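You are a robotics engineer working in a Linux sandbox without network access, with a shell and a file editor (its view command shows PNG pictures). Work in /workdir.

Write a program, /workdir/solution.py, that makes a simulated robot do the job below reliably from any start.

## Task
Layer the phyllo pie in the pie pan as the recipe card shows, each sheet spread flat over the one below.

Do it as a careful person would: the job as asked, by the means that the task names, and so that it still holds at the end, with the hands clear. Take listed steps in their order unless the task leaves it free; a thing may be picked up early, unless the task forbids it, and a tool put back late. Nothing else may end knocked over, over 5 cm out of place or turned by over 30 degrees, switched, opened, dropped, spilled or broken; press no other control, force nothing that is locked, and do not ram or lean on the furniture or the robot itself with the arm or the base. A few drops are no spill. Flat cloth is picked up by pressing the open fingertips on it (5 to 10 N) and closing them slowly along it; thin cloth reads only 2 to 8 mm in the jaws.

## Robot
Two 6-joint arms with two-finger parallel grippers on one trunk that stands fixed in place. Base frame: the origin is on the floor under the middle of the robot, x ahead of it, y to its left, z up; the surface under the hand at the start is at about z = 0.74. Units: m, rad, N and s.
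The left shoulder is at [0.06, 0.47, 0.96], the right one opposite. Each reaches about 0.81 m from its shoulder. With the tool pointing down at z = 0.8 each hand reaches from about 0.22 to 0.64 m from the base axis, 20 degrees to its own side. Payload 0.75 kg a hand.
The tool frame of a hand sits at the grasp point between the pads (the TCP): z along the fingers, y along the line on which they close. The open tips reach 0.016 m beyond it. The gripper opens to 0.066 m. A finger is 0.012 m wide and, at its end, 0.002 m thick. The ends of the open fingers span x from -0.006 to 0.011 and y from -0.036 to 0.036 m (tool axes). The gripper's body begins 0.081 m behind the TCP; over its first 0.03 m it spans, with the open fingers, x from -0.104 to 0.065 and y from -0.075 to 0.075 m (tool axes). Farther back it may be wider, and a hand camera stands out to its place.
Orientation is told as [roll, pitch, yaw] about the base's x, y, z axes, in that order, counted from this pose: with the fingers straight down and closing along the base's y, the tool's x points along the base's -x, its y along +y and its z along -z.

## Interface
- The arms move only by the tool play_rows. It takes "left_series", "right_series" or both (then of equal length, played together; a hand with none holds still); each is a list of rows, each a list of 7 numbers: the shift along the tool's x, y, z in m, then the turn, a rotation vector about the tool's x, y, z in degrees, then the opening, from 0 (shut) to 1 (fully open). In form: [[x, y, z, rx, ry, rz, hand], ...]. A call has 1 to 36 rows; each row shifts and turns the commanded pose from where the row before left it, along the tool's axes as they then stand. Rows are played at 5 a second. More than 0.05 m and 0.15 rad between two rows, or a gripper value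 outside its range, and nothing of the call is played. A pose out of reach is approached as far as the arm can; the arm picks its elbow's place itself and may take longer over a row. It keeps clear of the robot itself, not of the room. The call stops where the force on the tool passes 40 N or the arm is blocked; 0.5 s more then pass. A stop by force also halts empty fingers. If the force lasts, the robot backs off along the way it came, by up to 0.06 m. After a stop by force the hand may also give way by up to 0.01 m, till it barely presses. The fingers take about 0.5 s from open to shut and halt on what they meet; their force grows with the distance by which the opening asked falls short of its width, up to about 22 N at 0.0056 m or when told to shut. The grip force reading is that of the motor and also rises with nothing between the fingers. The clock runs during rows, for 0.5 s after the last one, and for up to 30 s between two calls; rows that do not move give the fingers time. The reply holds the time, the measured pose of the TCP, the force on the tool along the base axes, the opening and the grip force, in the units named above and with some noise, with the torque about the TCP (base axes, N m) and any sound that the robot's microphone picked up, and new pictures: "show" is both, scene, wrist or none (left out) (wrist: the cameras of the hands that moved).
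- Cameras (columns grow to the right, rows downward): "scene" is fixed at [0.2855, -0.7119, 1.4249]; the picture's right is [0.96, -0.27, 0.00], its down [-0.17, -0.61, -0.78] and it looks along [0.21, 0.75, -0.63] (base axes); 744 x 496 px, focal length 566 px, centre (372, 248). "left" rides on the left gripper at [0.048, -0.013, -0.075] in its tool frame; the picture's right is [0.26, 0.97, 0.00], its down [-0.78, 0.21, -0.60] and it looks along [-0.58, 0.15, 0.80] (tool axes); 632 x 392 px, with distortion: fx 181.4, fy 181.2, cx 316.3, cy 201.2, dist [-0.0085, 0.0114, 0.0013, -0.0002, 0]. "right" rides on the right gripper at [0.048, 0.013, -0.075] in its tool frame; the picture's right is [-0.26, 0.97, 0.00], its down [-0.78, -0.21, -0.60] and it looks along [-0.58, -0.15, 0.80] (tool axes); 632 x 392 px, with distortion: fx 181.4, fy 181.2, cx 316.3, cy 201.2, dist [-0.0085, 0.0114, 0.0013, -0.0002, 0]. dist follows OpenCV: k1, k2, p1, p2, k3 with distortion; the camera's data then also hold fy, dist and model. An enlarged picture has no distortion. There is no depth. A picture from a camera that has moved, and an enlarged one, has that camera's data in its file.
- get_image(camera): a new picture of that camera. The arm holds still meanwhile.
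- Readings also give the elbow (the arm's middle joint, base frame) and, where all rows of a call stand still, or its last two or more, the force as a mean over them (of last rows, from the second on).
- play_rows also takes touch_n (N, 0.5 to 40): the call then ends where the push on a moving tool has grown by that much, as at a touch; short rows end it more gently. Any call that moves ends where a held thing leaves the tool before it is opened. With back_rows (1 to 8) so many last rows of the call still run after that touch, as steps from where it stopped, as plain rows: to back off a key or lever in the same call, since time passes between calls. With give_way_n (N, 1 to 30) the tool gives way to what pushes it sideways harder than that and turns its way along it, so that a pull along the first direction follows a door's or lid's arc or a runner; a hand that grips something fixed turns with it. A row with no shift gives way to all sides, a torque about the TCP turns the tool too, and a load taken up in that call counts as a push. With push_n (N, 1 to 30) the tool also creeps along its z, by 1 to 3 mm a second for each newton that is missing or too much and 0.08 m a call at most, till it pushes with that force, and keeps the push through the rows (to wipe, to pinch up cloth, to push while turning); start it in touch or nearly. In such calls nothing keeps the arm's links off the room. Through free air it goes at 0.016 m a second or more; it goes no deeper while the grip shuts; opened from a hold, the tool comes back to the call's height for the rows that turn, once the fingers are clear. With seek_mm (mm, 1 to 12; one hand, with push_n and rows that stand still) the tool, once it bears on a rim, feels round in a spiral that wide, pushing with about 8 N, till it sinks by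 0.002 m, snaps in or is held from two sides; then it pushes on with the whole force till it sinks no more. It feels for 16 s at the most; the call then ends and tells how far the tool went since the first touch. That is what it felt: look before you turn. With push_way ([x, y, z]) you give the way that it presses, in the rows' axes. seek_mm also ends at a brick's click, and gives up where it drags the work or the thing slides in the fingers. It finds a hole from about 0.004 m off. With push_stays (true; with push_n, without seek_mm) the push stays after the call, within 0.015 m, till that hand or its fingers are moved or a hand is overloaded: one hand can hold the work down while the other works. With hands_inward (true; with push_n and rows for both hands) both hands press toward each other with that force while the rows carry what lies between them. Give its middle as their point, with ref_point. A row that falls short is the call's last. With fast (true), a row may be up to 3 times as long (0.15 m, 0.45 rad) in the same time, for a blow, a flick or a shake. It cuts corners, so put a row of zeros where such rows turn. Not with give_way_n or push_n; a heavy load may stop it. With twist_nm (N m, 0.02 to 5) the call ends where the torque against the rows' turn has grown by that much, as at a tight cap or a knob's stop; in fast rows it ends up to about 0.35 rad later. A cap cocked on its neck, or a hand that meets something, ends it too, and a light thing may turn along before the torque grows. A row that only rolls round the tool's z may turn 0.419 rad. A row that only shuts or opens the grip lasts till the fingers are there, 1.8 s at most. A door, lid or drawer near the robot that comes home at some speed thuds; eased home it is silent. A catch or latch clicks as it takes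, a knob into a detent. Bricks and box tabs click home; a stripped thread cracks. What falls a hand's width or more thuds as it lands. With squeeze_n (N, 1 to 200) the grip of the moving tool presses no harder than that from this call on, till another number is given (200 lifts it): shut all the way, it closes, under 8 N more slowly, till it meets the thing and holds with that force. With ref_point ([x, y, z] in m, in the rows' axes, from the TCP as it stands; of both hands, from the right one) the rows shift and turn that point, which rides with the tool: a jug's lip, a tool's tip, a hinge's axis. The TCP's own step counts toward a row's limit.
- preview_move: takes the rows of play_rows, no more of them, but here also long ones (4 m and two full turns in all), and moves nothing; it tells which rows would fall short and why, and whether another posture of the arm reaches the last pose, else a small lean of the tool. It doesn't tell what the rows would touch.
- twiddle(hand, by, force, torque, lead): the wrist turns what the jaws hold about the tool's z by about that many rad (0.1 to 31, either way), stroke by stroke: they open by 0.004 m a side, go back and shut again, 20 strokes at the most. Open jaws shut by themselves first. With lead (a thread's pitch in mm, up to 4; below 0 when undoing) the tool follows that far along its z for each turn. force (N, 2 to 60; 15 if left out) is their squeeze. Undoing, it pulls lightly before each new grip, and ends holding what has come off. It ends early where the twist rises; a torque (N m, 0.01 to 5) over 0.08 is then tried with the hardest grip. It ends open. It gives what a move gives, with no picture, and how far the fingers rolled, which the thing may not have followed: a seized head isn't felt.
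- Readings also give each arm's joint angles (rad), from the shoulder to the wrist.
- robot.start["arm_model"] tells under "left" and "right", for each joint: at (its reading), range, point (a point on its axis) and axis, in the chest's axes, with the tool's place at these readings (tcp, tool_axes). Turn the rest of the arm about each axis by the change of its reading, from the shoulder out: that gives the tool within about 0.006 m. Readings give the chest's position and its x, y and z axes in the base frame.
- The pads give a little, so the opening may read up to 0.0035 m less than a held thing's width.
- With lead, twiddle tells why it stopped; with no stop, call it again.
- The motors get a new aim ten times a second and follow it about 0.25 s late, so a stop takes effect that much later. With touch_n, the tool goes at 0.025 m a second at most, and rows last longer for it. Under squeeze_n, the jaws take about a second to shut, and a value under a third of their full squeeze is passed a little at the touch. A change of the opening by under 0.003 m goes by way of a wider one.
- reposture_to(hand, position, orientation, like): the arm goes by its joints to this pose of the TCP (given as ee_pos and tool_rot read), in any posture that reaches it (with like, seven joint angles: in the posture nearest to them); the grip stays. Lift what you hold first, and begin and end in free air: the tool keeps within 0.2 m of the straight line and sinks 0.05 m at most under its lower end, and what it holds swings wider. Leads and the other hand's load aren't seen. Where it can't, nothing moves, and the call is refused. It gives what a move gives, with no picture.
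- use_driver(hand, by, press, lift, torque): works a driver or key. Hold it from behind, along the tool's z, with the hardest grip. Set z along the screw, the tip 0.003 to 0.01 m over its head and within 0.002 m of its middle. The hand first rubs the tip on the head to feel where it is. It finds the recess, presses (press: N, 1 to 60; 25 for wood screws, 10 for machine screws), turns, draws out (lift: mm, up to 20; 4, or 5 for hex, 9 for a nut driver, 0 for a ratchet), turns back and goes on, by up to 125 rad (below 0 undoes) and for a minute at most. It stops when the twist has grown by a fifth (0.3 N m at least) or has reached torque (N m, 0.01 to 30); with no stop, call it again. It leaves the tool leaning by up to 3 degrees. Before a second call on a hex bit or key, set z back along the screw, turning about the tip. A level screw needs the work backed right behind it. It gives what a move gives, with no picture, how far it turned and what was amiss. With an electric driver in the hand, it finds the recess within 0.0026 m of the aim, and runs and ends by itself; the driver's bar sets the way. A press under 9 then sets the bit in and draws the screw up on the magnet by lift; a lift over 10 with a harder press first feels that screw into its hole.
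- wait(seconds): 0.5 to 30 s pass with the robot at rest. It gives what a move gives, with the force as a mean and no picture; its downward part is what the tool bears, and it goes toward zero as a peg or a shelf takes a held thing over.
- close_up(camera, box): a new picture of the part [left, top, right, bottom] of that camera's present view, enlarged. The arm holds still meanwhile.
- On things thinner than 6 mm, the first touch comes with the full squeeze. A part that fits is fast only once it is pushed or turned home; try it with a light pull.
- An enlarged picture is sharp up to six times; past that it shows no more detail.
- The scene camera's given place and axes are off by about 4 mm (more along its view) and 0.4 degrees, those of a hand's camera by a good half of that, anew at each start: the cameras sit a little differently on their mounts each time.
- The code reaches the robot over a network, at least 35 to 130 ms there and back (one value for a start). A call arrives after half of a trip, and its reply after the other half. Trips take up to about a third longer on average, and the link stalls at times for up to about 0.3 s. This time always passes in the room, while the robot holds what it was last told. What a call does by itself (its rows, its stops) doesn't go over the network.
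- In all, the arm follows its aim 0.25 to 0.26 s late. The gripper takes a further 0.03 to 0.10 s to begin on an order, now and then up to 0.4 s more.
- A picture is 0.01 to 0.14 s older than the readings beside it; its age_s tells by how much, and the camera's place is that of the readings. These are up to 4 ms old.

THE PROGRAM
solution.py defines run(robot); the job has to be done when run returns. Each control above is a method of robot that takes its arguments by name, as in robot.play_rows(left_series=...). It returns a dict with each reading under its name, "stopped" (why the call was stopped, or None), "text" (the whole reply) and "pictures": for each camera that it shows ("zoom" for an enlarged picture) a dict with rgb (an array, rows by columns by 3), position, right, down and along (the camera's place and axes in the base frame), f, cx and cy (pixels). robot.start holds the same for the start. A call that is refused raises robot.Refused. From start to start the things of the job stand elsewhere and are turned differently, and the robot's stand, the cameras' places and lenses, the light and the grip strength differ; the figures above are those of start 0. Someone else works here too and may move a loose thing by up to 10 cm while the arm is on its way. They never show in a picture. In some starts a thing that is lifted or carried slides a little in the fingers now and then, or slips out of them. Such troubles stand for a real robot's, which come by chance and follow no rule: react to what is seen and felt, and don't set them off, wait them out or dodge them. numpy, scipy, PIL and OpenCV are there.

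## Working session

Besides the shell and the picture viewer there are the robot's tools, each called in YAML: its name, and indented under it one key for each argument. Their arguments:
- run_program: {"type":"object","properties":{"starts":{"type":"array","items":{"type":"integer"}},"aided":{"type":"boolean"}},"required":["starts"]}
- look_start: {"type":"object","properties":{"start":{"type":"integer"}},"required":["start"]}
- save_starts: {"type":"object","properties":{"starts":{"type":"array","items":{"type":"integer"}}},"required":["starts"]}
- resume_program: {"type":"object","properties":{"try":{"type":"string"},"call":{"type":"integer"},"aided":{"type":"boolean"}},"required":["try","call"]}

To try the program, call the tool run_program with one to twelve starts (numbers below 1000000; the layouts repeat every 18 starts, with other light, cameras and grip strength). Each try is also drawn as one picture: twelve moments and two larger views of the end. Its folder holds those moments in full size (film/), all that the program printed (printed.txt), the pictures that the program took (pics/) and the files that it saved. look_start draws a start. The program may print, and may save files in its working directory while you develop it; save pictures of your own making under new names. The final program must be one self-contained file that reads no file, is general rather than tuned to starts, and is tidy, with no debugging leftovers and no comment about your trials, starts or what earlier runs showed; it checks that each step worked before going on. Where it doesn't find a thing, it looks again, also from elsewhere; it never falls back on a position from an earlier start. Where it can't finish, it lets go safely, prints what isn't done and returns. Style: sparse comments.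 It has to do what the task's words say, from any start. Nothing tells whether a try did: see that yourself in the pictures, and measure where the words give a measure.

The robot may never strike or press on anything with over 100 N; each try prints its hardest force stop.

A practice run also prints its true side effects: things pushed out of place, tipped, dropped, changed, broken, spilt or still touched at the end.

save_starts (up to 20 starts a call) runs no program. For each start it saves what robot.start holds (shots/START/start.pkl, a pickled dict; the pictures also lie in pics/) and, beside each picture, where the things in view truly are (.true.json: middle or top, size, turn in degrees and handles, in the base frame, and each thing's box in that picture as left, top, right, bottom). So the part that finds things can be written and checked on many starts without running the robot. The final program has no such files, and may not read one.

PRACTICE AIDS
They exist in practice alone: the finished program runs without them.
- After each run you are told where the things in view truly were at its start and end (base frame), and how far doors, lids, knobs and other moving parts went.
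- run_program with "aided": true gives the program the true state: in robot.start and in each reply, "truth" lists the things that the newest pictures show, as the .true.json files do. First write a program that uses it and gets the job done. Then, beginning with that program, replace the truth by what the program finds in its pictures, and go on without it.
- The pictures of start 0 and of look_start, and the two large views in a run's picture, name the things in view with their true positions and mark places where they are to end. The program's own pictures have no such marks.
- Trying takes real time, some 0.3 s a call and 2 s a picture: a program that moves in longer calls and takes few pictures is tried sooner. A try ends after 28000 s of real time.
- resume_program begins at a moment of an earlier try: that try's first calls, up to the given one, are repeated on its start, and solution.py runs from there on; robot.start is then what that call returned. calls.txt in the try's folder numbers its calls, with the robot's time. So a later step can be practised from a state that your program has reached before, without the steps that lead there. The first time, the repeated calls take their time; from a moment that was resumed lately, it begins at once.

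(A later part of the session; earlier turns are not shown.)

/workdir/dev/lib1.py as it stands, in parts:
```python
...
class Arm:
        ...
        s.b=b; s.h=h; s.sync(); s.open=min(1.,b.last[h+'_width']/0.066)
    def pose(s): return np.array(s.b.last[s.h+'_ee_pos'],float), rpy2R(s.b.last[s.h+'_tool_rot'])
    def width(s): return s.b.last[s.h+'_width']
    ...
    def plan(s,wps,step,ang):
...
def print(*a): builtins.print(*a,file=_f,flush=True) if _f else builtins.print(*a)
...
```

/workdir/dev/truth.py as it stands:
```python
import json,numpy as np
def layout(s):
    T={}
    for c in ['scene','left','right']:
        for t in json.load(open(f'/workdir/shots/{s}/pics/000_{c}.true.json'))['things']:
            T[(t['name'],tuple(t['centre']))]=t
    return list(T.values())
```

View /tmp/m.png

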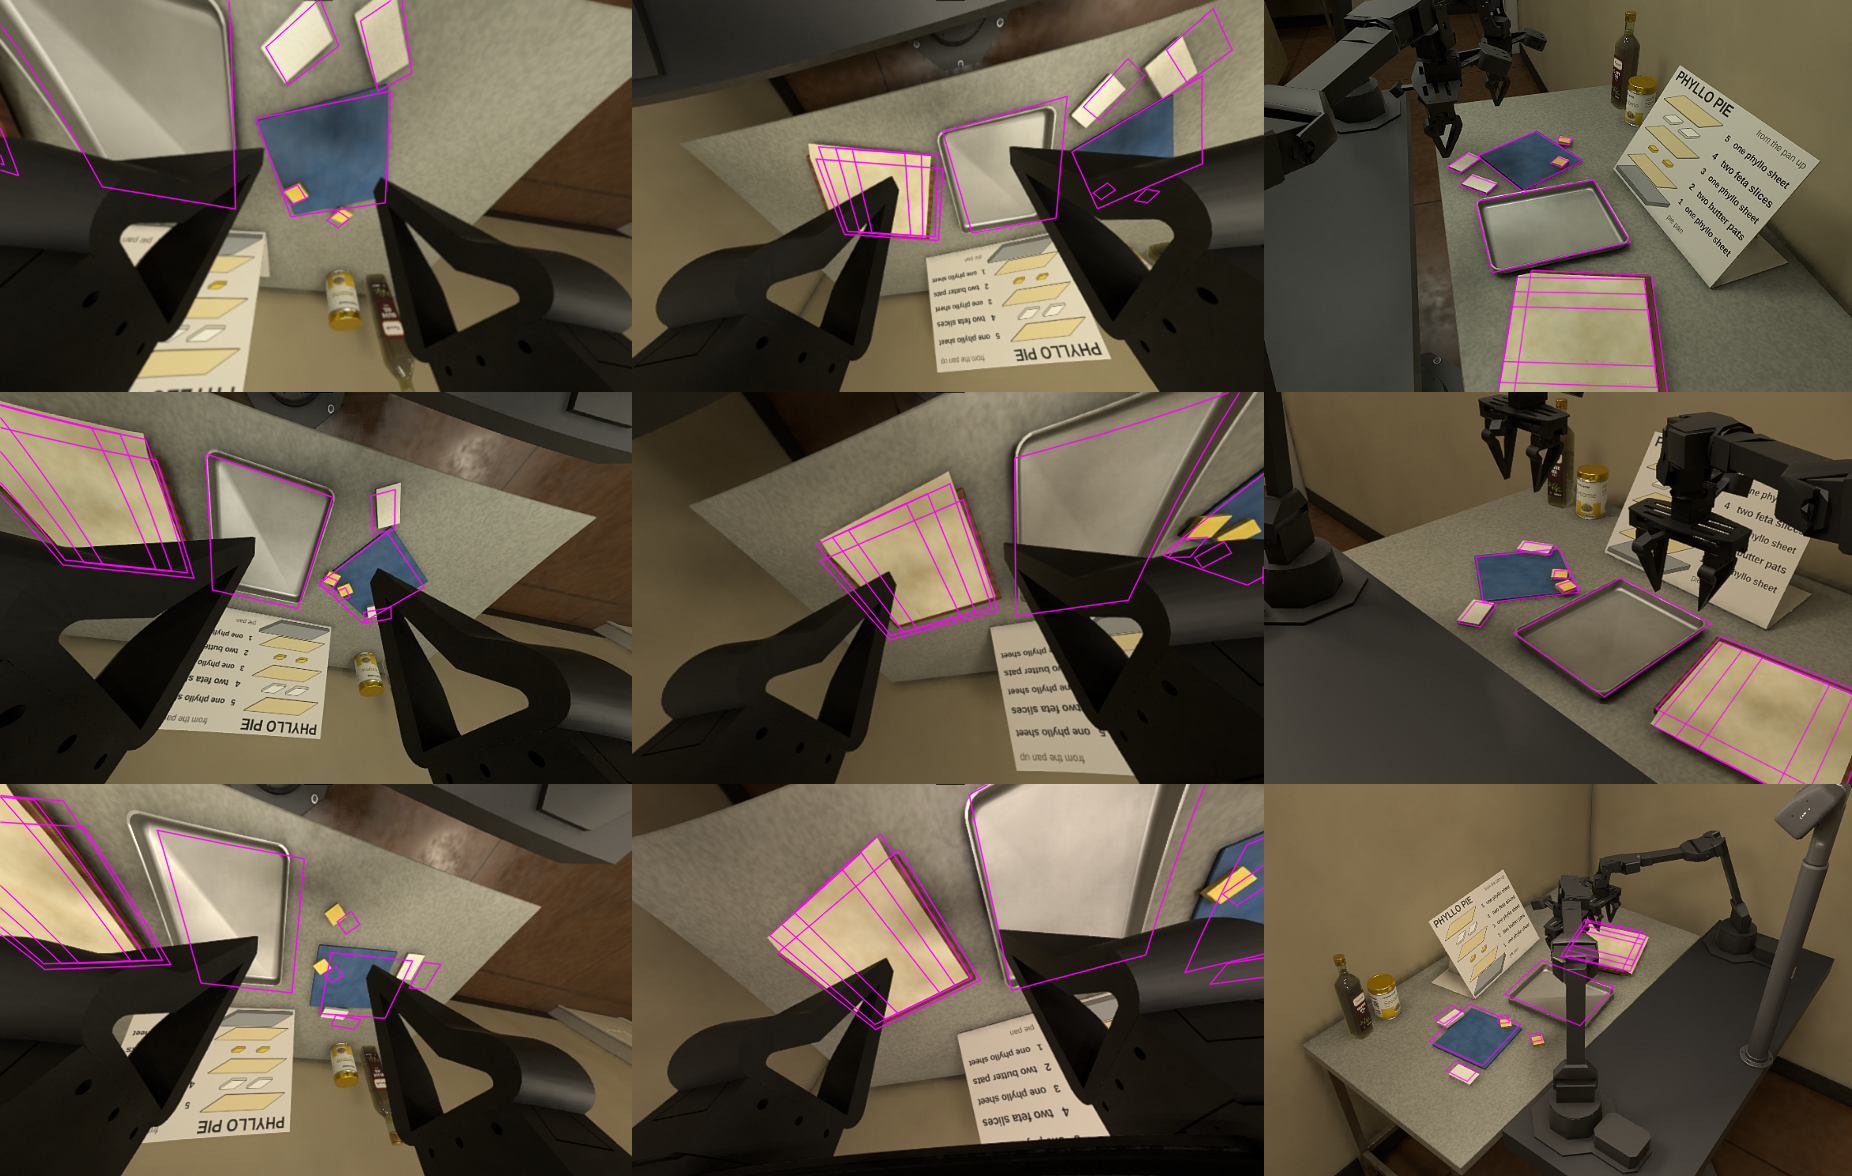

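```bash
mkdir -p /workdir/src; cd /workdir; cat > src/a_core.py <<'E'
"""Layers the phyllo pie: each sheet is taken by a corner and drawn into the pan."""
import cv2
import numpy as np
from scipy.optimize import least_squares
from scipy.spatial.transform import Rotation

rad, norm = np.radians, np.linalg.norm
UP = np.array([0., 0., 1.])
POINT_DOWN = np.diag([-1., 1., -1.])

TABLE, RIM, PAN_FLOOR, BOARD_TOP = 0.74, 0.764, 0.744, 0.77
PAN, BOARD, SHEET = (0.29, 0.225), (0.23, 0.27), (0.242, 0.178)
SIZES = {'butter': (0.034, 0.034, 0.010), 'feta': (0.078, 0.046, 0.011)}
RECIPE = ('sheet', 'butter', 'sheet', 'feta', 'sheet')

SHOULDER = {'left': np.array([0.06, 0.47, 0.96]), 'right': np.array([0.06, -0.47, 0.96])}
SIDE = {'left': 1, 'right': -1}
UPPER_ARM, FOREARM, WRIST, ELBOW_SET = 0.3059, 0.300, 0.1997, 0.197
JAW, TIP = 0.066, 0.016
STAND_FRONT, STAND_TOP = 0.172, 0.83


# ---------------------------------------------------------------- geometry

def turn(vector):
    return Rotation.from_rotvec(vector).as_matrix()


def turn_of(R):
    return Rotation.from_matrix(R).as_rotvec()


def yawed(angle):
    return turn(angle * UP)


def unit(v):
    return v / norm(v, axis=-1, keepdims=True)


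def dot(a, b):
    return (a * b).sum(-1)


def wrap(angle, period=2 * np.pi):
    return (angle + period / 2) % period - period / 2


def pointing(azimuth, pitch=0.):
    azimuth, pitch = np.broadcast_arrays(azimuth, pitch)
    return np.stack([np.cos(pitch) * np.cos(azimuth), np.cos(pitch) * np.sin(azimuth), -np.sin(pitch)], -1)


def frame(z, y):
    """Tool axes with this z, closing as nearly as possible along y."""
    y = unit(y - z * dot(y, z)[..., None])
    return np.stack([np.cross(y, z), y, z], -1)


def facing(azimuth, pitch):
    """Tool axes with the fingertips level with each other."""
    return frame(pointing(azimuth, pitch), pointing(np.asarray(azimuth) + np.pi / 2))


def place(pose, points, z=0.):
    """Points given in the frame of a thing at pose (x, y, yaw), in the base frame."""
    points = np.asarray(points, float)
    if points.shape[-1] == 2:
        points = np.concatenate([points, np.zeros_like(points[..., :1])], -1)
    return points @ yawed(pose[2]).T + [pose[0], pose[1], z]


def local(pose, points):
    return (points - np.array([pose[0], pose[1], 0.])) @ yawed(pose[2])


def within(pose, size, points, margin=0.):
    q = np.abs(local(pose, points))
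    return (q[..., 0] < size[0] / 2 + margin) & (q[..., 1] < size[1] / 2 + margin)


def joints(side, p, R):
    """Joint angles (shoulder to wrist) and the wrist's distance from the shoulder."""
    d = p - WRIST * R[..., 2] - SHOULDER[side]
    far = norm(d, axis=-1)
    r = np.clip(far, 0.05, UPPER_ARM + FOREARM - 1e-4)
    azimuth, polar = np.arctan2(d[..., 1], d[..., 0]), np.arccos(d[..., 2] / far)
    upper = polar - np.arccos((UPPER_ARM ** 2 + r * r - FOREARM ** 2) / (2 * UPPER_ARM * r))
    fore = polar + np.arccos((FOREARM ** 2 + r * r - UPPER_ARM ** 2) / (2 * FOREARM * r))
    M = np.swapaxes(facing(azimuth, fore - np.pi / 2), -1, -2) @ R
    s, q2 = -SIDE[side], upper - ELBOW_SET
    return np.stack([s * azimuth, q2, fore - q2, s * np.arctan2(M[..., 1, 2], M[..., 0, 2]),
                     np.arccos(np.clip(M[..., 2, 2], -1, 1)), s * np.arctan2(M[..., 2, 1], -M[..., 2, 0])], -1), far


def strain(side, p, R):
    """How far a pose lies beyond the arm's comfortable range; zero inside it."""
    q, far = joints(side, p, R)
    q = np.degrees(q)
    over = [(far - 0.592) / 0.005, (0.2 - far) / 0.01, (q[..., 1] - 66) / 3, (12 - q[..., 4]) / 4,
            (q[..., 4] - 119) / 3, (abs(q[..., 3]) - 150) / 8, (abs(q[..., 5]) - 160) / 5]
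    return np.clip(over, 0, None).sum(0)


def reachable(side, p, R, limit=0.598):
    d = p - WRIST * R[:, 2] - SHOULDER[side]
    bend = np.arccos(d[2] / norm(d)) - ELBOW_SET - rad(68.5)
    limit = min(limit, (UPPER_ARM + FOREARM) * np.cos(max(bend, 0.)))
    return p - unit(d) * max(0., norm(d) - limit)


def shell(*spans):
    axes = [np.linspace(a, b, int((b - a) / 0.018) + 2) for a, b in spans]
    grid = np.stack(np.meshgrid(*axes), -1).reshape(-1, 3)
    return grid[((grid == grid.min(0)) | (grid == grid.max(0))).any(1)]


PALM = np.vstack([shell((-.02, .02), (-.075, .075), (-.1, -.071)), shell((.03, .064), (-.024, .024), (-.094, -.071)),
                  shell((-.116, -.03), (-.025, .025), (-.138, -.093)), shell((-.03, .03), (-.03, .03), (-.22, -.1))])


def hand_points(width):
    fingers = [(a * min(.006 + .33 * t, .027), b * (width / 2 + c * min(.002 + .42 * t, .026)), TIP - t)
               for t in np.linspace(0, .085, 11) for a in (-1, 1) for b in (-1, 1) for c in (0, 1)]
    return np.vstack([PALM, fingers])


# ---------------------------------------------------------------- arms

class Arm:
    """Moves one hand through poses, making up for the sag and friction of its joints."""

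    def __init__(self, robot, side):
        self.robot, self.side, self.reply = robot, side, robot.start
        self.opening = min(1., self.width / JAW)
        self.forget()
        self.resync()

    @property
    def width(self):
        return self.reply[self.side + '_width']

    def reading(self):
        R = Rotation.from_euler('xyz', self.reply[self.side + '_tool_rot']).as_matrix() @ POINT_DOWN
        return np.array(self.reply[self.side + '_ee_pos'], float), R

    def pose(self):
        p, R = self.reading()
        return p + self.shift, R @ self.twist

    def forget(self):
        self.shift, self.twist = np.zeros(3), np.eye(3)

    def resync(self):
        self.goal = self.command = self.reading()
        self.lift, self.trim = np.zeros(2), np.zeros(3)

    def aim(self, p, R, before, lift):
        q = joints(self.side, p, R)[0]
        shoulder, azimuth = SHOULDER[self.side], -SIDE[self.side] * q[0]
        out, axis = pointing(azimuth), pointing(azimuth - np.pi / 2)
        elbow = shoulder + UPPER_ARM * pointing(azimuth, q[1] + ELBOW_SET - np.pi / 2)
        weight = p - 0.1 * R[:, 2]
        sag = rad([3.5 * (weight - shoulder) @ out, 3.8 * (weight - elbow) @ out]).clip(1e-3)
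        lift = np.clip(lift - 8 * (q - before)[1:3] / sag, 0, 1)
        for centre, angle in ((elbow, lift[1] * sag[1]), (shoulder, lift[0] * sag[0])):
            T = turn(angle * axis)
            p, R = centre + T @ (p - centre), T @ R
        return reachable(self.side, p + self.trim, R, 0.601), R, q, lift

    def rows(self, path, step, swing):
        (p, R), (pc, Rc), opening, lift = self.goal, self.command, self.opening, self.lift
        q, out = joints(self.side, p, R)[0], []
        for p1, R1, *rest in path:
            R1 = R1 @ self.twist.T
            p1 = reachable(self.side, p1 - self.shift, R1)
            opening1, change = rest[0] if rest else opening, turn_of(R.T @ R1)
            count = int(np.ceil(max(norm(p1 - p) / step, norm(change) / swing, abs(opening1 - opening) / 0.2, 1)))
            for t in np.arange(1, count + 1) / count:
                Rg = R @ turn(change * t)
                pg = reachable(self.side, p + (p1 - p) * t, Rg)
                grip = float(np.clip(opening + (opening1 - opening) * t, 0, 1))
                pn, Rn, q, lift = self.aim(pg, Rg, q, lift)
                d, r = pn - pc, turn_of(Rc.T @ Rn)
                parts = int(np.ceil(max(norm(d) / 0.048, norm(r) / 0.145, 1e-9)))
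                for _ in range(parts):
                    row = [float(x) for x in (*(Rc.T @ d / parts), *np.degrees(r / parts), grip)]
                    pc, Rc = pc + d / parts, Rc @ turn(r / parts)
                    out.append((row, (pg, Rg), (pc, Rc), lift))
            p, R, opening = p1, R1, opening1
        return out

    def play(self, rows, **options):
        self.reply = self.robot.play_rows(**{self.side + '_series': rows}, **options)

    def move(self, path, step=0.025, swing=0.11, learn=0., **options):
        """Follows (position, axes[, opening]) poses; False where the hand did not get through."""
        rows = self.rows(path, step, swing)
        for i in range(0, len(rows), 36):
            part = rows[i:i + 36]
            self.play([r[0] for r in part], **options)
            row, self.goal, self.command, self.lift = part[-1]
            self.opening = row[6]
            miss = self.reading()[0] - self.goal[0]
            if self.reply['stopped'] or norm(miss) > 0.035 or 'out of reach' in self.reply['text']:
                self.resync()
                return False
        if learn and norm(miss) < 0.015:
            trim = self.trim - learn * miss
            self.trim = trim * min(1., 0.012 / max(norm(trim), 1e-9))
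        return True

    def grip(self, opening, rows=3, **options):
        self.opening = float(opening)
        self.play([[0.] * 6 + [self.opening]] * rows, **options)

    def jump(self, p, R):
        """Goes through free air by the joints."""
        self.forget()
        p = reachable(self.side, p, R)
        like = np.insert(joints(self.side, p, R)[0], 2, 0.)
        orientation = Rotation.from_matrix(R @ POINT_DOWN).as_euler('xyz')
        self.reply = self.robot.reposture_to(hand=self.side, position=p.tolist(), orientation=orientation.tolist(),
                                             like=like.tolist())
        self.resync()
        if self.reply['stopped']:
            return False
        self.goal = self.command = (p, R)
        return True
E
cat > src/c_plan.py <<'E'


# ---------------------------------------------------------------- planning

CORNER = np.array([-SHEET[0] / 2, SHEET[1] / 2])
SCOOP_AT, GRIP_AT = CORNER + (0.014, -0.010), CORNER + (0.021, -0.016)
SCOOP_Z, GRIP_Z, ENTRY = 0.752, 0.782, 0.03
DRAG_HEIGHT, DROP_HEIGHT, TAIL, LAST_PULL = 0.13, 0.026, 0.05, 0.015


def overlap(p, R, width, pan, board, outside, inside):
    """How deep the hand would stand in the room's things, given the heights in and around the pan."""
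    P = p[..., None, :] + hand_points(width) @ np.swapaxes(R, -1, -2)
    floor = np.where(within(pan, PAN, P, 0.006), max(outside, RIM + 0.006), outside)
    floor[within(pan, PAN, P, -0.02)] = inside
    floor[within(board, BOARD, P, 0.002)] = BOARD_TOP + 0.004
    floor[P[..., 0] < STAND_FRONT + 0.02] = STAND_TOP + 0.02
    card = np.minimum(TABLE + (local(pan, P)[..., 0] - 0.15) / 0.3, 1.03)
    floor = np.where(abs(local(pan, P)[..., 1]) < 0.2, np.maximum(floor, card), floor)
    return (floor - P[..., 2]).max(-1).clip(0, 0.03) / 0.002


def span(length, height, friction=0.45):
    """Ground covered by a strip that is lifted at one end and just begins to slide."""
    lying = np.linspace(length - 1e-3, 1e-3, 80)
    a, free = friction * lying, length - lying
    return np.interp(height, np.hypot(free, a) - a, lying + a * np.arcsinh(free / a))


def drag_path(sheet, pan, level):
    """Fingertip places, trailing directions and slopes that steer the sheet's tail into the pan like a trailer."""
    diagonal = -CORNER - GRIP_AT
    length, askew = norm(diagonal), np.arctan2(diagonal[1], diagonal[0])
    e0, e1 = pointing(sheet[2] + askew), pointing(pan[2] + askew)
    a, end = place(sheet, -CORNER) - TAIL * e0, place(pan, -CORNER)
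    b, t = end - (TAIL - LAST_PULL) * e1, np.linspace(0, 1, 400)[:, None]
    tail = (a + (b - a) * (3 * t * t - 2 * t ** 3)
            - norm(b - a) * (0.3 * t * (1 - t) ** 2 * e0 + 0.6 * t * t * (t - 1) * e1))
    trail = -unit(np.gradient(tail, axis=0))
    height = 0.05 + (DRAG_HEIGHT - 0.05) * np.clip(t / 0.25, 0, 1)
    ground = BOARD_TOP + (level - BOARD_TOP) * np.clip((t - 0.3) / 0.5, 0, 1)
    tips = tail - (span(length, height) - TAIL) * trail + (ground + height) * UP
    way = np.r_[0, np.cumsum(norm(np.diff(tips, axis=0), axis=1))]
    picks = np.searchsorted(way, np.linspace(0, way[-1], int(way[-1] / 0.035) + 2)).clip(0, 399)
    path = [(tips[i], trail[i], height[i, 0]) for i in picks]
    for s in np.arange(1, 6) / 5:
        h = DRAG_HEIGHT + (DROP_HEIGHT - DRAG_HEIGHT) * s
        path.append((end - (span(length, h) - LAST_PULL * (1 - s)) * e1 + (level + h) * UP, e1, h))
    return e0, [(tip, e, rad(np.interp(h, (DROP_HEIGHT, DRAG_HEIGHT), (33, 55)))) for tip, e, h in path]


def at_tip(tip, R, width=0., flip=1):
    """The TCP that puts the lower fingertip at tip."""
    return tip - TIP * R[..., 2] - flip * R[..., 1] * width / 2


def cheapest(costs, links):
    total, back = costs[0], []
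    for cost, link in zip(costs[1:], links):
        ways = total[:, None] + link
        back.append(ways.argmin(0))
        total = ways.min(0) + cost
    picks = [total.argmin()]
    for b in back[::-1]:
        picks.append(b[picks[-1]])
    return total.min(), picks[::-1]


def plan_sheet(sheet, board, pan, level):
    """Chooses the hand, its lower finger and its orientation all along the way."""
    e0, path = drag_path(sheet, pan, level)
    skew, pitch = (g.ravel() for g in np.meshgrid(np.arange(-130, 101, 10), (25, 30, 35, 40, 45, 51, 58, 65, 73)))
    z = pointing(sheet[2] + rad(skew), rad(pitch))
    scoop = place(sheet, SCOOP_AT, SCOOP_Z)
    stages = [(place(sheet, GRIP_AT, GRIP_Z), e0, rad(35))] + path
    weights = np.r_[5, np.full(len(path) - 2, 12 / len(path)), 2, 4]
    plans = []
    for flip in (1, -1):
        axes = [frame(z, -flip * UP)]
        spots = [at_tip(scoop, axes[0], JAW, flip)]
        before = spots[0] - ENTRY * pointing(sheet[2] + rad(skew))
        base = [10 * np.maximum(*(overlap(p, axes[0], JAW, pan, board, TABLE + 0.005, level + 0.004)
                                  for p in (spots[0], before)))
                + ((pitch - 40) / 15) ** 2 + ((skew + 25) / 30) ** 2 + 1e3 * ((skew > -10) | (skew < -70))]
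        twists = []
        for i, (tip, e, slope) in enumerate(stages):
            normal, down = np.sin(slope) * e + np.cos(slope) * UP, np.cos(slope) * e - np.sin(slope) * UP
            width = 0.04 if i == 0 else 0.02 * (i == len(path))
            R = frame(z, -flip * normal)
            p = at_tip(tip, R, width, flip)
            askant = np.arcsin(np.clip(z @ normal, -1, 1))
            base.append(10 * overlap(p, R, width, pan, board, RIM + 0.004, level + 0.004) + weights[i] * (askant / 0.5) ** 2)
            twists.append(np.arctan2(z @ np.cross(normal, down), z @ down))
            axes.append(R)
            spots.append(p)
        for side in SIDE:
            q = [joints(side, p, R)[0][:, 3:] for p, R in zip(spots, axes)]
            hard = [10 * strain(side, p, R) for p, R in zip(spots, axes)]
            hard[0] = 3 * (hard[0] + 10 * strain(side, before, axes[0]))
            links = [((a[:, None] - b) ** 2).sum(-1) * 2 + 20 * (1 - z @ z.T) for a, b in zip(q, q[1:])]
            for held in rad([-20, -5, 10, 25, 40, 55, 70]):
                costs = [base[0] + hard[0]] + [b + h + w * (wrap(t - held) / s) ** 2 for b, h, w, t, s in
                                               zip(base[1:], hard[1:], weights, twists, [0.2] + [0.7] * len(path))]
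                cost, picks = cheapest(costs, links)
                plans.append(dict(cost=cost + (held / 0.7) ** 2, side=side, flip=flip, axes=[R[k] for R, k in zip(axes, picks)],
                                  tips=[scoop] + [s[0] for s in stages],
                                  info=(round(np.degrees(held)), [(int(skew[k]), int(pitch[k])) for k in picks], [round(float(h[k])) for h, k in zip(hard, picks)], [round(float(h[k])) for h, k in zip(base, picks)])))
    return sorted(plans, key=lambda plan: plan['cost'])
E
cat > dev/aid.py <<'E'
def things(T,name): return [t for t in T if name in t['name']]
def tpose(t,period=np.pi,off=0.): return np.array([*t['centre'][:2],wrap(rad(t['yaw'])+off,period)])
def tpan(T): return tpose(things(T,'pan')[0],off=np.pi/2*(things(T,'pan')[0]['size'][0]<0.26))
def tboard(T): t=things(T,'dough board')[0]; return tpose(t,off=np.pi/2*(t['size'][0]>0.25))
def tsheet(t):
    k=np.array(t['own_corners']); d=k[3]-k[0]+k[2]-k[1]; y=np.arctan2(d[1],d[0])
    return np.r_[(k[0]-place((0,0,y),CORNER))[:2],y]
E
cat > dev/t10.py <<'E'
import sys,time
sys.path.insert(0,'/workdir/dev')
for f in('src/a_core.py','src/c_plan.py','dev/aid.py'): exec(open('/workdir/'+f).read())
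from truth import layout
for n in map(int,sys.argv[1:]):
    T=layout(n); S=sorted(things(T,'sheet'),key=lambda t:-t['centre'][1])
    o=''
    for i in (0,len(S)-1):
        t=time.time(); P=plan_sheet(tsheet(S[i]),tboard(T),tpan(T),0.744+0.006*i)
        for side in('right','left'):
            p=next(p for p in P if p['side']==side); h,g,hard,base=p['info']
            o+=' | %s%+d c%3.0f b%3d s%s h%d/%d'%(side[0],p['flip'],min(999,p['cost']),h,'%d,%d'%g[0],hard[0],max(hard[1:]))
    print('%2d'%n,o,'%.1fs'%(time.time()-t))
E
python dev/t10.py $(seq 0 17)
```

```text
 0  | r+1 c 35 b 25 s-10,73 h0/0 | l-1 c135 b 10 s-30,45 h0/42 | r+1 c 11 b 25 s-10,35 h0/0 | l+1 c682 b -5 s-40,35 h104/127 0.8s
 1  | r+1 c 25 b 25 s-40,51 h0/0 | l+1 c 11 b -5 s-40,51 h0/0 | r+1 c 30 b 40 s-40,58 h0/0 | l+1 c 12 b -5 s-40,58 h0/0 0.7s
 2  | r-1 c  7 b 25 s-10,45 h0/0 | l+1 c934 b -5 s-50,25 h102/139 | r+1 c  7 b 25 s-10,35 h0/0 | l-1 c999 b -5 s-40,25 h748/219 0.6s
 3  | r+1 c 12 b 25 s-10,35 h0/0 | l+1 c999 b-20 s-70,25 h758/143 | r+1 c 12 b 25 s-20,40 h0/0 | l+1 c999 b-20 s-70,25 h1573/280 0.9s
 4  | r+1 c 26 b 25 s-40,45 h0/0 | l+1 c 11 b -5 s-50,51 h0/0 | r+1 c 19 b 40 s-10,51 h0/0 | l+1 c 16 b-20 s-60,40 h3/0 0.7s
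 5  | r-1 c 27 b 10 s-60,65 h0/0 | l-1 c457 b-20 s-70,40 h6/94 | r-1 c 24 b 10 s-60,65 h0/0 | l-1 c999 b-20 s-70,25 h431/160 0.8s
 6  | r-1 c 12 b 40 s-10,51 h0/0 | l-1 c 10 b 25 s-10,51 h0/0 | r+1 c 11 b 40 s-10,35 h0/0 | l+1 c 29 b -5 s-50,40 h4/7 0.6s
 7  | r+1 c 16 b 25 s-10,58 h0/0 | l+1 c 47 b-20 s-70,40 h31/0 | r+1 c 10 b 25 s-10,40 h0/0 | l+1 c921 b-20 s-70,25 h591/121 0.7s
 8  | r-1 c  7 b 25 s-10,35 h0/0 | l-1 c884 b -5 s-50,25 h118/136 | r+1 c  7 b 25 s-10,35 h0/0 | l+1 c999 b-20 s-60,25 h908/224 0.8s
 9  | r+1 c 48 b 40 s-10,35 h0/15 | l-1 c 12 b 25 s-10,45 h0/0 | r+1 c 24 b 40 s-10,45 h0/1 | l+1 c 99 b 10 s-40,45 h0/58 0.8s
10  | r+1 c395 b 55 s-10,35 h0/110 | l-1 c 11 b 25 s-10,40 h0/0 | r+1 c333 b 40 s-10,35 h0/101 | l+1 c263 b 10 s-30,40 h0/86 0.7s
11  | r+1 c 10 b 25 s-10,35 h0/0 | l-1 c122 b-20 s-70,25 h71/17 | r+1 c  9 b 25 s-10,35 h0/0 | l+1 c999 b-20 s-70,25 h962/191 0.7s
12  | r+1 c 30 b 40 s-10,58 h0/0 | l+1 c 15 b -5 s-10,65 h0/0 | r+1 c 27 b 40 s-20,40 h0/0 | l+1 c 10 b -5 s-30,51 h0/0 0.8s
13  | r+1 c406 b 40 s-10,45 h0/100 | l-1 c  8 b 25 s-10,45 h0/0 | r+1 c284 b 40 s-10,35 h0/81 | l+1 c 10 b -5 s-50,51 h0/0 0.8s
14  | r+1 c 98 b 40 s-10,35 h0/46 | l-1 c 10 b 25 s-10,40 h0/0 | r+1 c 44 b 40 s-10,35 h0/15 | l+1 c 54 b -5 s-50,40 h0/29 0.8s
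15  | r+1 c 34 b 25 s-60,65 h0/0 | l-1 c 64 b -5 s-70,51 h0/0 | r+1 c 25 b 25 s-50,58 h0/0 | l-1 c290 b-20 s-70,25 h82/16 0.7s
16  | r+1 c249 b 25 s-40,58 h0/83 | l+1 c 14 b -5 s-50,51 h0/0 | r+1 c147 b 25 s-40,58 h0/62 | l+1 c 16 b -5 s-60,40 h0/0 0.9s
17  | r+1 c  4 b 10 s-30,40 h0/0 | l+1 c817 b-20 s-70,25 h214/104 | r+1 c  5 b 10 s-30,45 h0/0 | l+1 c999 b-20 s-70,25 h1037/203 0.6s
```

```bash
cd /workdir; python - <<'E'
s=open('src/c_plan.py').read()
a=s.index('def drag_path'); b=s.index('def at_tip')
s=s[:a]+'''def drag_path(side, sheet, pan, level, lead_out, lead_in):
    """Steers the sheet's tail into the pan like a trailer's axle.

    Gives (fingertip, trailing direction, slope) along the way and how far the tail would end from its place."""
    diagonal = -CORNER - GRIP_AT
    length, askew = norm(diagonal), np.arctan2(diagonal[1], diagonal[0])
    e0, e1 = pointing(sheet[2] + askew), pointing(pan[2] + askew)
    a, end = place(sheet, -CORNER) - TAIL * e0, place(pan, -CORNER)
    b, t = end - (TAIL - LAST_PULL) * e1, np.linspace(0, 1, 300)[:, None]
    axle = (a + (b - a) * (3 * t * t - 2 * t ** 3)
            - norm(b - a) * (lead_out * t * (1 - t) ** 2 * e0 + lead_in * t * t * (t - 1) * e1))
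    height = 0.05 + (DRAG_HEIGHT - 0.05) * np.clip(t / 0.25, 0, 1)
    ground = BOARD_TOP + (level - BOARD_TOP) * np.clip((t - 0.3) / 0.5, 0, 1)
    tow = span(length, height) - TAIL
    out = axle + tow * unit(np.gradient(axle, axis=0)) - SHOULDER[side] * (1, 1, 0)
    tips = SHOULDER[side] * (1, 1, 0) + out * np.minimum(1, DRAG_REACH / norm(out, axis=1, keepdims=True))
    tail, trail = a, []
    for tip, bar in zip(tips, tow):
        trail.append(unit(tail - tip))
        tail = tip + trail[-1] * min(bar[0], norm(tail - tip))
    tips = tips + (ground + height) * UP
    way = np.r_[0, np.cumsum(norm(np.diff(tips, axis=0), axis=1))]
    picks = np.searchsorted(way, np.linspace(0, way[-1], int(way[-1] / 0.035) + 2)).clip(0, len(t) - 1)
    path = [(tips[i], trail[i], height[i, 0]) for i in picks]
    for s in np.arange(1, 6) / 5:
        h = DRAG_HEIGHT + (DROP_HEIGHT - DRAG_HEIGHT) * s
        path.append((end - (span(length, h) - LAST_PULL * (1 - s)) * e1 + (level + h) * UP, e1, h))
    path = [(tip, e, rad(np.interp(h, (DROP_HEIGHT, DRAG_HEIGHT), (33, 55)))) for tip, e, h in path]
    return [(place(sheet, GRIP_AT, GRIP_Z), e0, rad(35))] + path, norm(tail - b)


'''+s[b:]
s=s.replace("DRAG_HEIGHT, DROP_HEIGHT, TAIL, LAST_PULL = 0.13, 0.026, 0.05, 0.015","DRAG_HEIGHT, DROP_HEIGHT, DRAG_REACH, TAIL, LAST_PULL = 0.13, 0.026, 0.765, 0.05, 0.015")
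open('src/c_plan.py','w').write(s)
E
cat > dev/t11.py <<'E'
import sys,time
sys.path.insert(0,'/workdir/dev')
for f in('src/a_core.py','src/c_plan.py','dev/aid.py'): exec(open('/workdir/'+f).read())
from truth import layout
for n in map(int,sys.argv[1:]):
    T=layout(n); S=sorted(things(T,'sheet'),key=lambda t:-t['centre'][1])
    for i in (1,2):
      for side in SIDE:
        print(n,i,side[0],[[int(1e3*drag_path(side,tsheet(S[i]),tpan(T),0.75,m0,m1)[1]) for m1 in (0.4,0.6,0.9,1.2)] for m0 in(0.1,0.3,0.8)])
E
python dev/t11.py 9 10 14 13 16
```

```text
9 1 l [[1, 3, 6, 11], [0, 1, 5, 9], [0, 0, 1, 6]]
9 1 r [[9, 6, 4, 3], [11, 8, 5, 4], [16, 14, 10, 8]]
9 2 l [[3, 5, 9, 15], [2, 4, 8, 13], [0, 0, 3, 9]]
9 2 r [[8, 5, 3, 1], [10, 7, 4, 3], [15, 12, 9, 7]]
10 1 l [[3, 5, 9, 14], [2, 3, 7, 13], [0, 0, 3, 9]]
10 1 r [[30, 27, 23, 19], [32, 29, 25, 21], [39, 36, 31, 27]]
10 2 l [[5, 8, 12, 18], [4, 6, 11, 16], [0, 1, 6, 13]]
10 2 r [[30, 26, 21, 17], [32, 29, 24, 19], [39, 35, 30, 25]]
14 1 l [[1, 2, 4, 8], [0, 1, 3, 6], [0, 0, 0, 3]]
14 1 r [[13, 10, 6, 4], [15, 12, 8, 5], [21, 18, 13, 10]]
14 2 l [[2, 4, 7, 11], [1, 2, 6, 10], [0, 0, 2, 6]]
14 2 r [[12, 8, 5, 2], [14, 10, 6, 4], [20, 16, 11, 8]]
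13 1 l [[0, 0, 0, 0], [0, 0, 0, 0], [0, 0, 0, 0]]
13 1 r [[24, 21, 18, 15], [26, 24, 20, 17], [33, 30, 27, 23]]
13 2 l [[0, 0, 0, 0], [0, 0, 0, 0], [0, 0, 0, 0]]
13 2 r [[22, 19, 16, 12], [25, 22, 18, 14], [31, 28, 24, 20]]
16 1 l [[0, 0, 2, 5], [0, 0, 1, 3], [0, 0, 0, 0]]
16 1 r [[19, 16, 12, 10], [21, 18, 14, 12], [28, 24, 21, 17]]
16 2 l [[1, 2, 4, 7], [0, 1, 2, 6], [0, 0, 0, 2]]
16 2 r [[17, 14, 10, 7], [19, 16, 12, 9], [26, 23, 18, 15]]
```

```bash
cd /workdir; python - <<'E'
s=open('src/c_plan.py').read()
a=s.index('def plan_sheet')
s=s[:a]+'''def plan_sheet(side, flip, sheet, board, pan, level):
    """Chooses the hand's orientation all along the way; flip says which finger goes under the sheet."""
    stages, miss = drag_path(side, sheet, pan, level)
    skew, pitch = (g.ravel() for g in np.meshgrid(np.arange(-130, 101, 10), (25, 30, 35, 40, 45, 51, 58, 65, 73)))
    z, scoop = pointing(sheet[2] + rad(skew), rad(pitch)), place(sheet, SCOOP_AT, SCOOP_Z)
    axes = [frame(z, -flip * UP)]
    under = at_tip(scoop, axes[0], JAW, flip)
    trouble = [3 * strain(side, p, axes[0]) + overlap(p, axes[0], JAW, pan, board, TABLE + 0.005, level + 0.004)
               for p in (under, under - ENTRY * pointing(sheet[2] + rad(skew)))]
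    costs = [10 * np.maximum(*trouble) + ((pitch - 40) / 15) ** 2 + ((skew + 25) / 30) ** 2
             + 1e3 * ((skew > -10) | (skew < -70))]
    wrists, twists = [joints(side, under, axes[0])[0][:, 3:]], []
    weights = np.r_[5, np.full(len(stages) - 3, 12 / len(stages)), 2, 4]
    for i, (tip, e, slope) in enumerate(stages):
        normal, down = np.sin(slope) * e + np.cos(slope) * UP, np.cos(slope) * e - np.sin(slope) * UP
        width = 0.04 if i == 0 else 0.02 * (i == len(stages) - 1)
        R = frame(z, -flip * normal)
        p = at_tip(tip, R, width, flip)
        costs.append(10 * (strain(side, p, R) + overlap(p, R, width, pan, board, RIM + 0.004, level + 0.004))
                     + weights[i] * (np.arcsin(np.clip(z @ normal, -1, 1)) / 0.5) ** 2)
        twists.append(np.arctan2(z @ np.cross(normal, down), z @ down))
        wrists.append(joints(side, p, R)[0][:, 3:])
        axes.append(R)
    links = [2 * ((a[:, None] - b) ** 2).sum(-1) + 20 * (1 - z @ z.T) for a, b in zip(wrists, wrists[1:])]
    slack = [0.2] + [0.7] * (len(stages) - 1)
    cost, picks = min((total + (held / 0.7) ** 2, picks) for held in rad(np.arange(-20, 71, 15)) for total, picks in [
        cheapest(costs[:1] + [c + w * (wrap(t - held) / s) ** 2 for c, w, t, s in zip(costs[1:], weights, twists, slack)],
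                 links)])
    return Plan(cost + (miss / 0.004) ** 2, side, flip, [scoop] + [s[0] for s in stages],
                [R[k] for R, k in zip(axes, picks)])


def best_plan(*layout):
    return min((plan_sheet(side, flip, *layout) for side in SIDE for flip in (1, -1)), key=lambda plan: plan.cost)
'''
s=s.replace("def drag_path(side, sheet, pan, level, lead_out, lead_in):","def drag_path(side, sheet, pan, level):").replace("lead_out * t","0.3 * t").replace("lead_in * t","0.6 * t").replace("0.026, 0.765","0.026, 0.75")
s=s.replace("\n\n\ndef overlap","\nPlan = namedtuple('Plan', 'cost side flip tips axes')\n\n\ndef overlap",1)
open('src/c_plan.py','w').write(s)
s=open('src/a_core.py').read().replace("import cv2\n","from collections import namedtuple\n\nimport cv2\n",1); open('src/a_core.py','w').write(s)
E
cat >> dev/aid.py <<'E'
def pinfo(p,y=0.):
    a=lambda R:'%d,%d'%(round(np.degrees(np.arctan2(R[1,2],R[0,2])-y)),round(-np.degrees(np.arcsin(R[2,2]))))
    st=[strain(p.side,at_tip(t,R,JAW*(i==0),p.flip),R) for i,(t,R) in enumerate(zip(p.tips,p.axes))]
    return '%s%+d c%3.0f s%s g%s e%s h%.0f'%(p.side[0],p.flip,min(999,p.cost),a(p.axes[0]),a(p.axes[1]),a(p.axes[-1]),max(st))
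E
cat > dev/t10.py <<'E'
import sys,time
sys.path.insert(0,'/workdir/dev')
for f in('src/a_core.py','src/c_plan.py','dev/aid.py'): exec(open('/workdir/'+f).read())
from truth import layout
for n in map(int,sys.argv[1:]):
    T=layout(n); S=sorted(things(T,'sheet'),key=lambda t:-t['centre'][1])
    print('%2d'%n,' | '.join(pinfo(best_plan(tsheet(S[i]),tboard(T),tpan(T),0.744+0.006*i),tsheet(S[i])[2]) for i in range(len(S))))
for p,az,pi in (((.3,.25,1.15),-10,70),((.3,.25,1.2),-10,60),((.34,.22,1.15),-15,65),((.3,.2,1.1),-15,70)):
    R=facing(rad(az),rad(pi)); q,r=joints('left',np.array(p),R); print(p,np.degrees(q).round(),r.round(2))
E
python dev/t10.py $(seq 0 17)
```

```text
 0 r+1 c 35 s-10,73 g0,51 e20,40 h0 | r+1 c 10 s-10,35 g-10,30 e20,35 h0 | r+1 c 10 s-10,35 g-10,30 e20,35 h0
 1 l+1 c 11 s-40,51 g-40,51 e-60,40 h0 | l+1 c 12 s-50,51 g-50,51 e-60,35 h0 | l+1 c 12 s-40,58 g-40,51 e-50,40 h0
 2 r+1 c  7 s-10,45 g-10,35 e10,40 h0 | r-1 c  6 s-10,35 g-10,30 e20,35 h0 | r+1 c  6 s-10,35 g-10,30 e20,35 h0
 3 r+1 c 11 s-10,35 g-10,35 e-20,40 h0 | r-1 c 10 s-10,35 g-10,30 e-20,35 h0 | r+1 c 12 s-20,40 g-10,45 e-20,35 h0
 4 l+1 c 11 s-50,51 g-50,51 e-70,40 h0 | l+1 c 10 s-50,45 g-40,45 e-70,35 h1 | l+1 c 15 s-60,40 g-60,40 e-80,35 h0
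 5 r-1 c 26 s-60,65 g-30,65 e-20,40 h0 | r-1 c 25 s-60,65 g-30,65 e-20,35 h0 | r-1 c 24 s-60,65 g-30,65 e-20,35 h0
 6 l-1 c 10 s-10,51 g0,40 e40,40 h0 | l-1 c  9 s-20,40 g-10,35 e20,51 h0 | r+1 c 11 s-10,35 g10,30 e40,40 h0
 7 r+1 c 16 s-10,58 g-10,45 e-10,40 h0 | r-1 c 12 s-10,51 g-10,40 e-10,40 h0 | r+1 c 10 s-10,40 g-10,35 e-10,35 h0
 8 r-1 c  7 s-10,35 g-10,35 e0,40 h0 | r+1 c  7 s-10,35 g-10,35 e0,35 h0 | r+1 c  7 s-10,35 g-10,35 e0,35 h0
 9 l-1 c 12 s-10,45 g0,45 e10,40 h0 | l-1 c 14 s-20,51 g-20,45 e0,40 h0 | l+1 c 16 s-40,45 g-40,45 e-50,40 h0
10 l-1 c 11 s-10,40 g-10,35 e10,40 h0 | l-1 c 13 s-10,40 g-10,35 e10,35 h0 | l+1 c 17 s-30,40 g-20,40 e-30,40 h0
11 r+1 c 10 s-10,35 g-10,35 e-10,40 h0 | r+1 c  9 s-10,35 g-10,35 e-10,35 h0 | r+1 c  9 s-10,35 g-10,35 e-10,35 h0
12 l+1 c 15 s-10,65 g-40,51 e-50,40 h1 | l+1 c 11 s-30,51 g-40,51 e-50,35 h0 | l+1 c 10 s-30,51 g-40,45 e-50,35 h0
13 l-1 c  8 s-10,45 g-10,35 e-30,40 h0 | l-1 c 10 s-30,45 g-30,40 e-30,40 h0 | l+1 c 10 s-50,51 g-50,51 e-80,35 h0
14 l-1 c 10 s-10,40 g-10,35 e-10,40 h0 | l+1 c 12 s-30,51 g-20,45 e-50,40 h0 | l+1 c 14 s-50,40 g-50,40 e-60,40 h0
15 r+1 c 33 s-60,65 g10,58 e10,40 h0 | r+1 c 28 s-50,65 g0,58 e10,35 h0 | r+1 c 24 s-50,58 g-10,45 e10,30 h0
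16 l+1 c 14 s-50,51 g-50,51 e-60,40 h0 | l+1 c 13 s-50,45 g-50,45 e-60,35 h0 | l+1 c 15 s-60,40 g-50,45 e-60,40 h0
17 r+1 c  4 s-30,40 g-20,40 e-20,40 h0 | r+1 c  4 s-30,40 g-20,40 e-20,40 h0 | r+1 c  5 s-30,45 g-20,40 e-20,40 h0
(0.3, 0.25, 1.15) [ 50. -15.  91. -13.  89.  39.] 0.46
(0.3, 0.25, 1.2) [ 55. -17.  86. -21.  89.  41.] 0.48
(0.34, 0.22, 1.15) [ 49.  -9.  87. -14.  82.  33.] 0.48
(0.3, 0.2, 1.1) [ 55. -10.  96. -13.  79.  41.] 0.45
```

```bash
cd /workdir; df -h . | tail -1; cat > dev/dbg.py <<'E'


import builtins, pickle
np.set_printoptions(precision=4, suppress=True, linewidth=170)
_log=open('log.txt','w')
def log(*a): builtins.print(*a,file=_log,flush=True)
class Tap:
    def __init__(s,r):
        s.r=r; s.start=r.start; s.Refused=r.Refused; s.tag='start'; s.n=0; s.T=[]; s.f=open('data.pkl','wb'); s.keep(r.start); s.last=r.start
    def keep(s,rep):
        if rep.get('pictures'):
            s.T=rep.get('truth',[])
            for k,c in rep['pictures'].items():
                pickle.dump(dict(tag=s.tag,cam=k,n=s.n,pic={**c,'rgb':cv2.imencode('.png',c['rgb'])[1]},truth=s.T,read={a:b for a,b in s.last.items() if a not in('pictures','truth','text')} if s.n else {a:b for a,b in rep.items() if a not in('pictures','truth','text')}),s.f); s.f.flush()
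    def __getattr__(s,k):
        def f(**kw):
            s.n+=1; rep=getattr(s.r,k)(**kw)
            if 'left_ee_pos' in rep: s.last=rep
            s.keep(rep)
            ex=[l for l in rep.get('text','').split('\n') if l and not l.startswith(('left_','right_','chest','clock','left joints','right joints','pictures','truth','stops so far'))]
            if k in('play_rows','reposture_to') and (rep.get('stopped') or ex and 'as was asked' not in ex[0]): log('   MSG',s.n,s.tag,(str(rep.get('stopped') or '')+' '+' | '.join(ex))[:170])
            return rep
        return f
def showk(t,pan):
    K=local(pan,np.array(t['own_corners']))-0.744*UP; d=K[3]-K[0]+K[2]-K[1]
    e=min(norm(K[i]-K[j])*1e3-n for i,j,n in ((0,1,178),(2,3,178),(0,3,242),(1,2,242),(0,2,300),(1,3,300)))
    return 'open %.2f short %d mid %d,%d yaw %d z %s'%(t['lies_open'],e,*(K.mean(0)[:2]*1e3).round(),round(np.degrees(np.arctan2(d[1],d[0]))),(K[:,2]*1e3).round().astype(int))
E
cat > dev/m1.py <<'E'
def survey_pose(side): return np.array([0.3,0.24*SIDE[side],1.17]),facing(-SIDE[side]*rad(10),rad(68))
def run(robot):
    robot=Tap(robot); arms={s:Arm(robot,s) for s in SIDE}
    def look(tag,*cams):
        robot.tag=tag; T={}
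        for c in cams:
            for t in robot.get_image(camera=c)['truth']: T[t['name'],tuple(np.round(t['centre'],2))]=t
        return list(T.values())
    def home(side):
        A=arms[side]; A.jump(*survey_pose(side)); A.grip(0,1)
    for s in sorted(SIDE,key=lambda s:-arms[s].pose()[0][2]): home(s)
    T=look('survey0','left','right','scene'); log('pan',tpan(T))
    for i in range(3):
        pan,board=tpan(T),tboard(T); S=[t for t in things(T,'sheet') if not within(pan,PAN,np.array(t['centre']))]
        if len(S)!=3-i: log('SHEETS ON BOARD',len(S)); return
        t=max(S,key=lambda t:local(board,np.array(t['centre']))[1]); sheet=tsheet(t); known=[np.array(x['own_corners']) for x in things(T,'sheet') if x is not t]
        P=best_plan(sheet,board,pan,0.744+0.005*i); A=arms[P.side]; f=P.flip; R=P.axes[0]; log(i,pinfo(P,sheet[2]))
        p0=at_tip(P.tips[0],R,JAW,f); back=p0-ENTRY*unit(R[:,2]*[1,1,0])
        A.jump(back+0.11*UP,R); A.move([(back+0.09*UP,R,1),(back+0.07*UP,R)],step=0.02); look('high%d'%i,P.side)
        A.move([(back+0.03*UP,R)],step=0.02,learn=0.7); look('hover%d'%i,P.side)
        A.move([(back,R)],step=0.015,learn=0.7); look('low%d'%i,P.side)
        g=P.tips[1]; R1=P.axes[1]
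        A.move([(p0,R)],step=0.008); look('under%d'%i,P.side)
        A.move([(at_tip(g-0.004*UP,R,JAW,f),R),(at_tip(g,R1,0.04,f),R1,0.6)]+[(at_tip(g+0.003*UP,R1,w*JAW,f),R1,w) for w in(0.45,0.3,0.15,0)],step=0.008,squeeze_n=200); A.grip(0,2)
        w=A.width; path=[(at_tip(t,R),R) for t,R in zip(P.tips[2:],P.axes[2:])]; other='left' if P.side=='right' else 'right'
        A.move(path[:1],step=0.012,swing=0.07); look('lifted%d'%i,P.side,'right' if P.side=='left' else 'left')
        A.move(path[1:-5],step=0.012,swing=0.07); look('in%d'%i,other); A.move(path[-5:],step=0.012,swing=0.07)
        tip,R=P.tips[-1],P.axes[-1]; away=-unit(R[:,2]*[1,1,0]); w1=A.width
        A.move([(at_tip(tip,R,0.01,f),R,0.15),(at_tip(tip,R,0.02,f),R,0.3),(at_tip(tip+0.045*away+0.004*UP,R,0.02,f),R),(at_tip(tip+0.055*away+0.12*UP,R,0.02,f),R)],step=0.012)
        home(P.side); T=look('laid%d'%i,'left','right','scene')
        t=max(things(T,'sheet'),key=lambda t:min([norm(np.array(t['own_corners'])-k) for k in known]+[9])); log('  w',w,w1,showk(t,tpan(T)),'t',round(robot.last['clock']))
        if i==2: break
        kind=('butter','feta')[i]; B=arms['left']
        for s in (1,-1):
            pan=tpan(T); t=max([t for t in things(T,kind) if not within(pan,PAN,np.array(t['centre']))],key=lambda t:t['centre'][2])
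            c=np.array(t['centre']); goal=place(pan,(0.05*s,0),0.75+0.011*i)
            _,azp,tp=min((90-pi+0.3*abs(d)+100*strain('left',goal-0.011*R[:,2],R),az,pi) for d in range(0,91,15) for pi in range(45,91,5) for az in [pan[2]-np.pi/2+rad(d)] for R in [facing(az,rad(pi))])
            yaw=rad(t['yaw'])+np.pi/2; out=np.arctan2(c[1]-0.47,c[0]-0.06); az=out+wrap(yaw-out,np.pi if i else np.pi/2)
            tl=min((abs(pi-max(tp,60))+100*strain('left',c,facing(az,rad(pi))),pi) for pi in range(50,91,5))[1]
            R,Rp=facing(az,rad(tl)),facing(azp,rad(tp)); at=lambda p,R:p-0.012*R[:,2]
            B.jump(at(c+0.11*UP,R),R); B.move([(at(c+0.085*UP,R),R,1),(at(c+0.07*UP,R),R)],step=0.015); look(kind+'high','left')
            B.move([(at(c+0.028*UP,R),R)],step=0.015,learn=0.7); T2=look(kind+'hover','left')
            t2=min(things(T2,kind) or [t],key=lambda x:norm(np.array(x['centre'])-c))
            if norm(np.array(t2['centre'])-c)>0.003: log('MOVED',t2['centre'],c)
            ok=B.move([(at(c+0.001*UP,R),R)],step=0.006,learn=0.5); F=B.reply['left_ft_force']; ez=(B.pose()[0]-at(c+0.001*UP,R))[2]
            B.grip(0,8,squeeze_n=3); look(kind+'grip','left'); w0=B.width
            B.move([(at(c+0.09*UP,R),R)],step=0.015); w1=B.width
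            B.move([(at(goal+0.09*UP,Rp),Rp),(at(goal+0.03*UP,Rp),Rp)],learn=0.7); look(kind+'over','left')
            B.move([(at(goal+0.004*UP,Rp),Rp)],step=0.006)
            B.grip(min(1,(SIZES[kind][1]+0.012)/JAW),3); B.move([(at(goal+0.1*UP,Rp),Rp)],step=0.015)
            home('left'); T=look(kind+'put','left','right'); x=min(things(T,kind),key=lambda x:norm(np.array(x['centre'])-goal))
            log('  ',kind,t['tilt'],'pitch',tl,tp,'ez %.0f Fz %.0f'%(ez*1e3,F[2]),'w',w0,w1,((np.array(x['centre'])-goal)*1e3).round(),x['tilt'])
E
cat src/a_core.py src/c_plan.py dev/aid.py dev/dbg.py dev/m1.py > solution.py; python -c "import ast;ast.parse(open('solution.py').read())"; cat > dev/lg.sh <<'E'
#!/bin/bash
for d in $(ls -d /workdir/runs/$1_start* | sort -t t -k4 -V); do echo "== $(basename $d)"; grep -v "${2:-^zzz}" $d/log.txt | cut -c1-${3:-150}; done
E
```

```text
/dev/vda        252G  1.9G   80G   3% /
```

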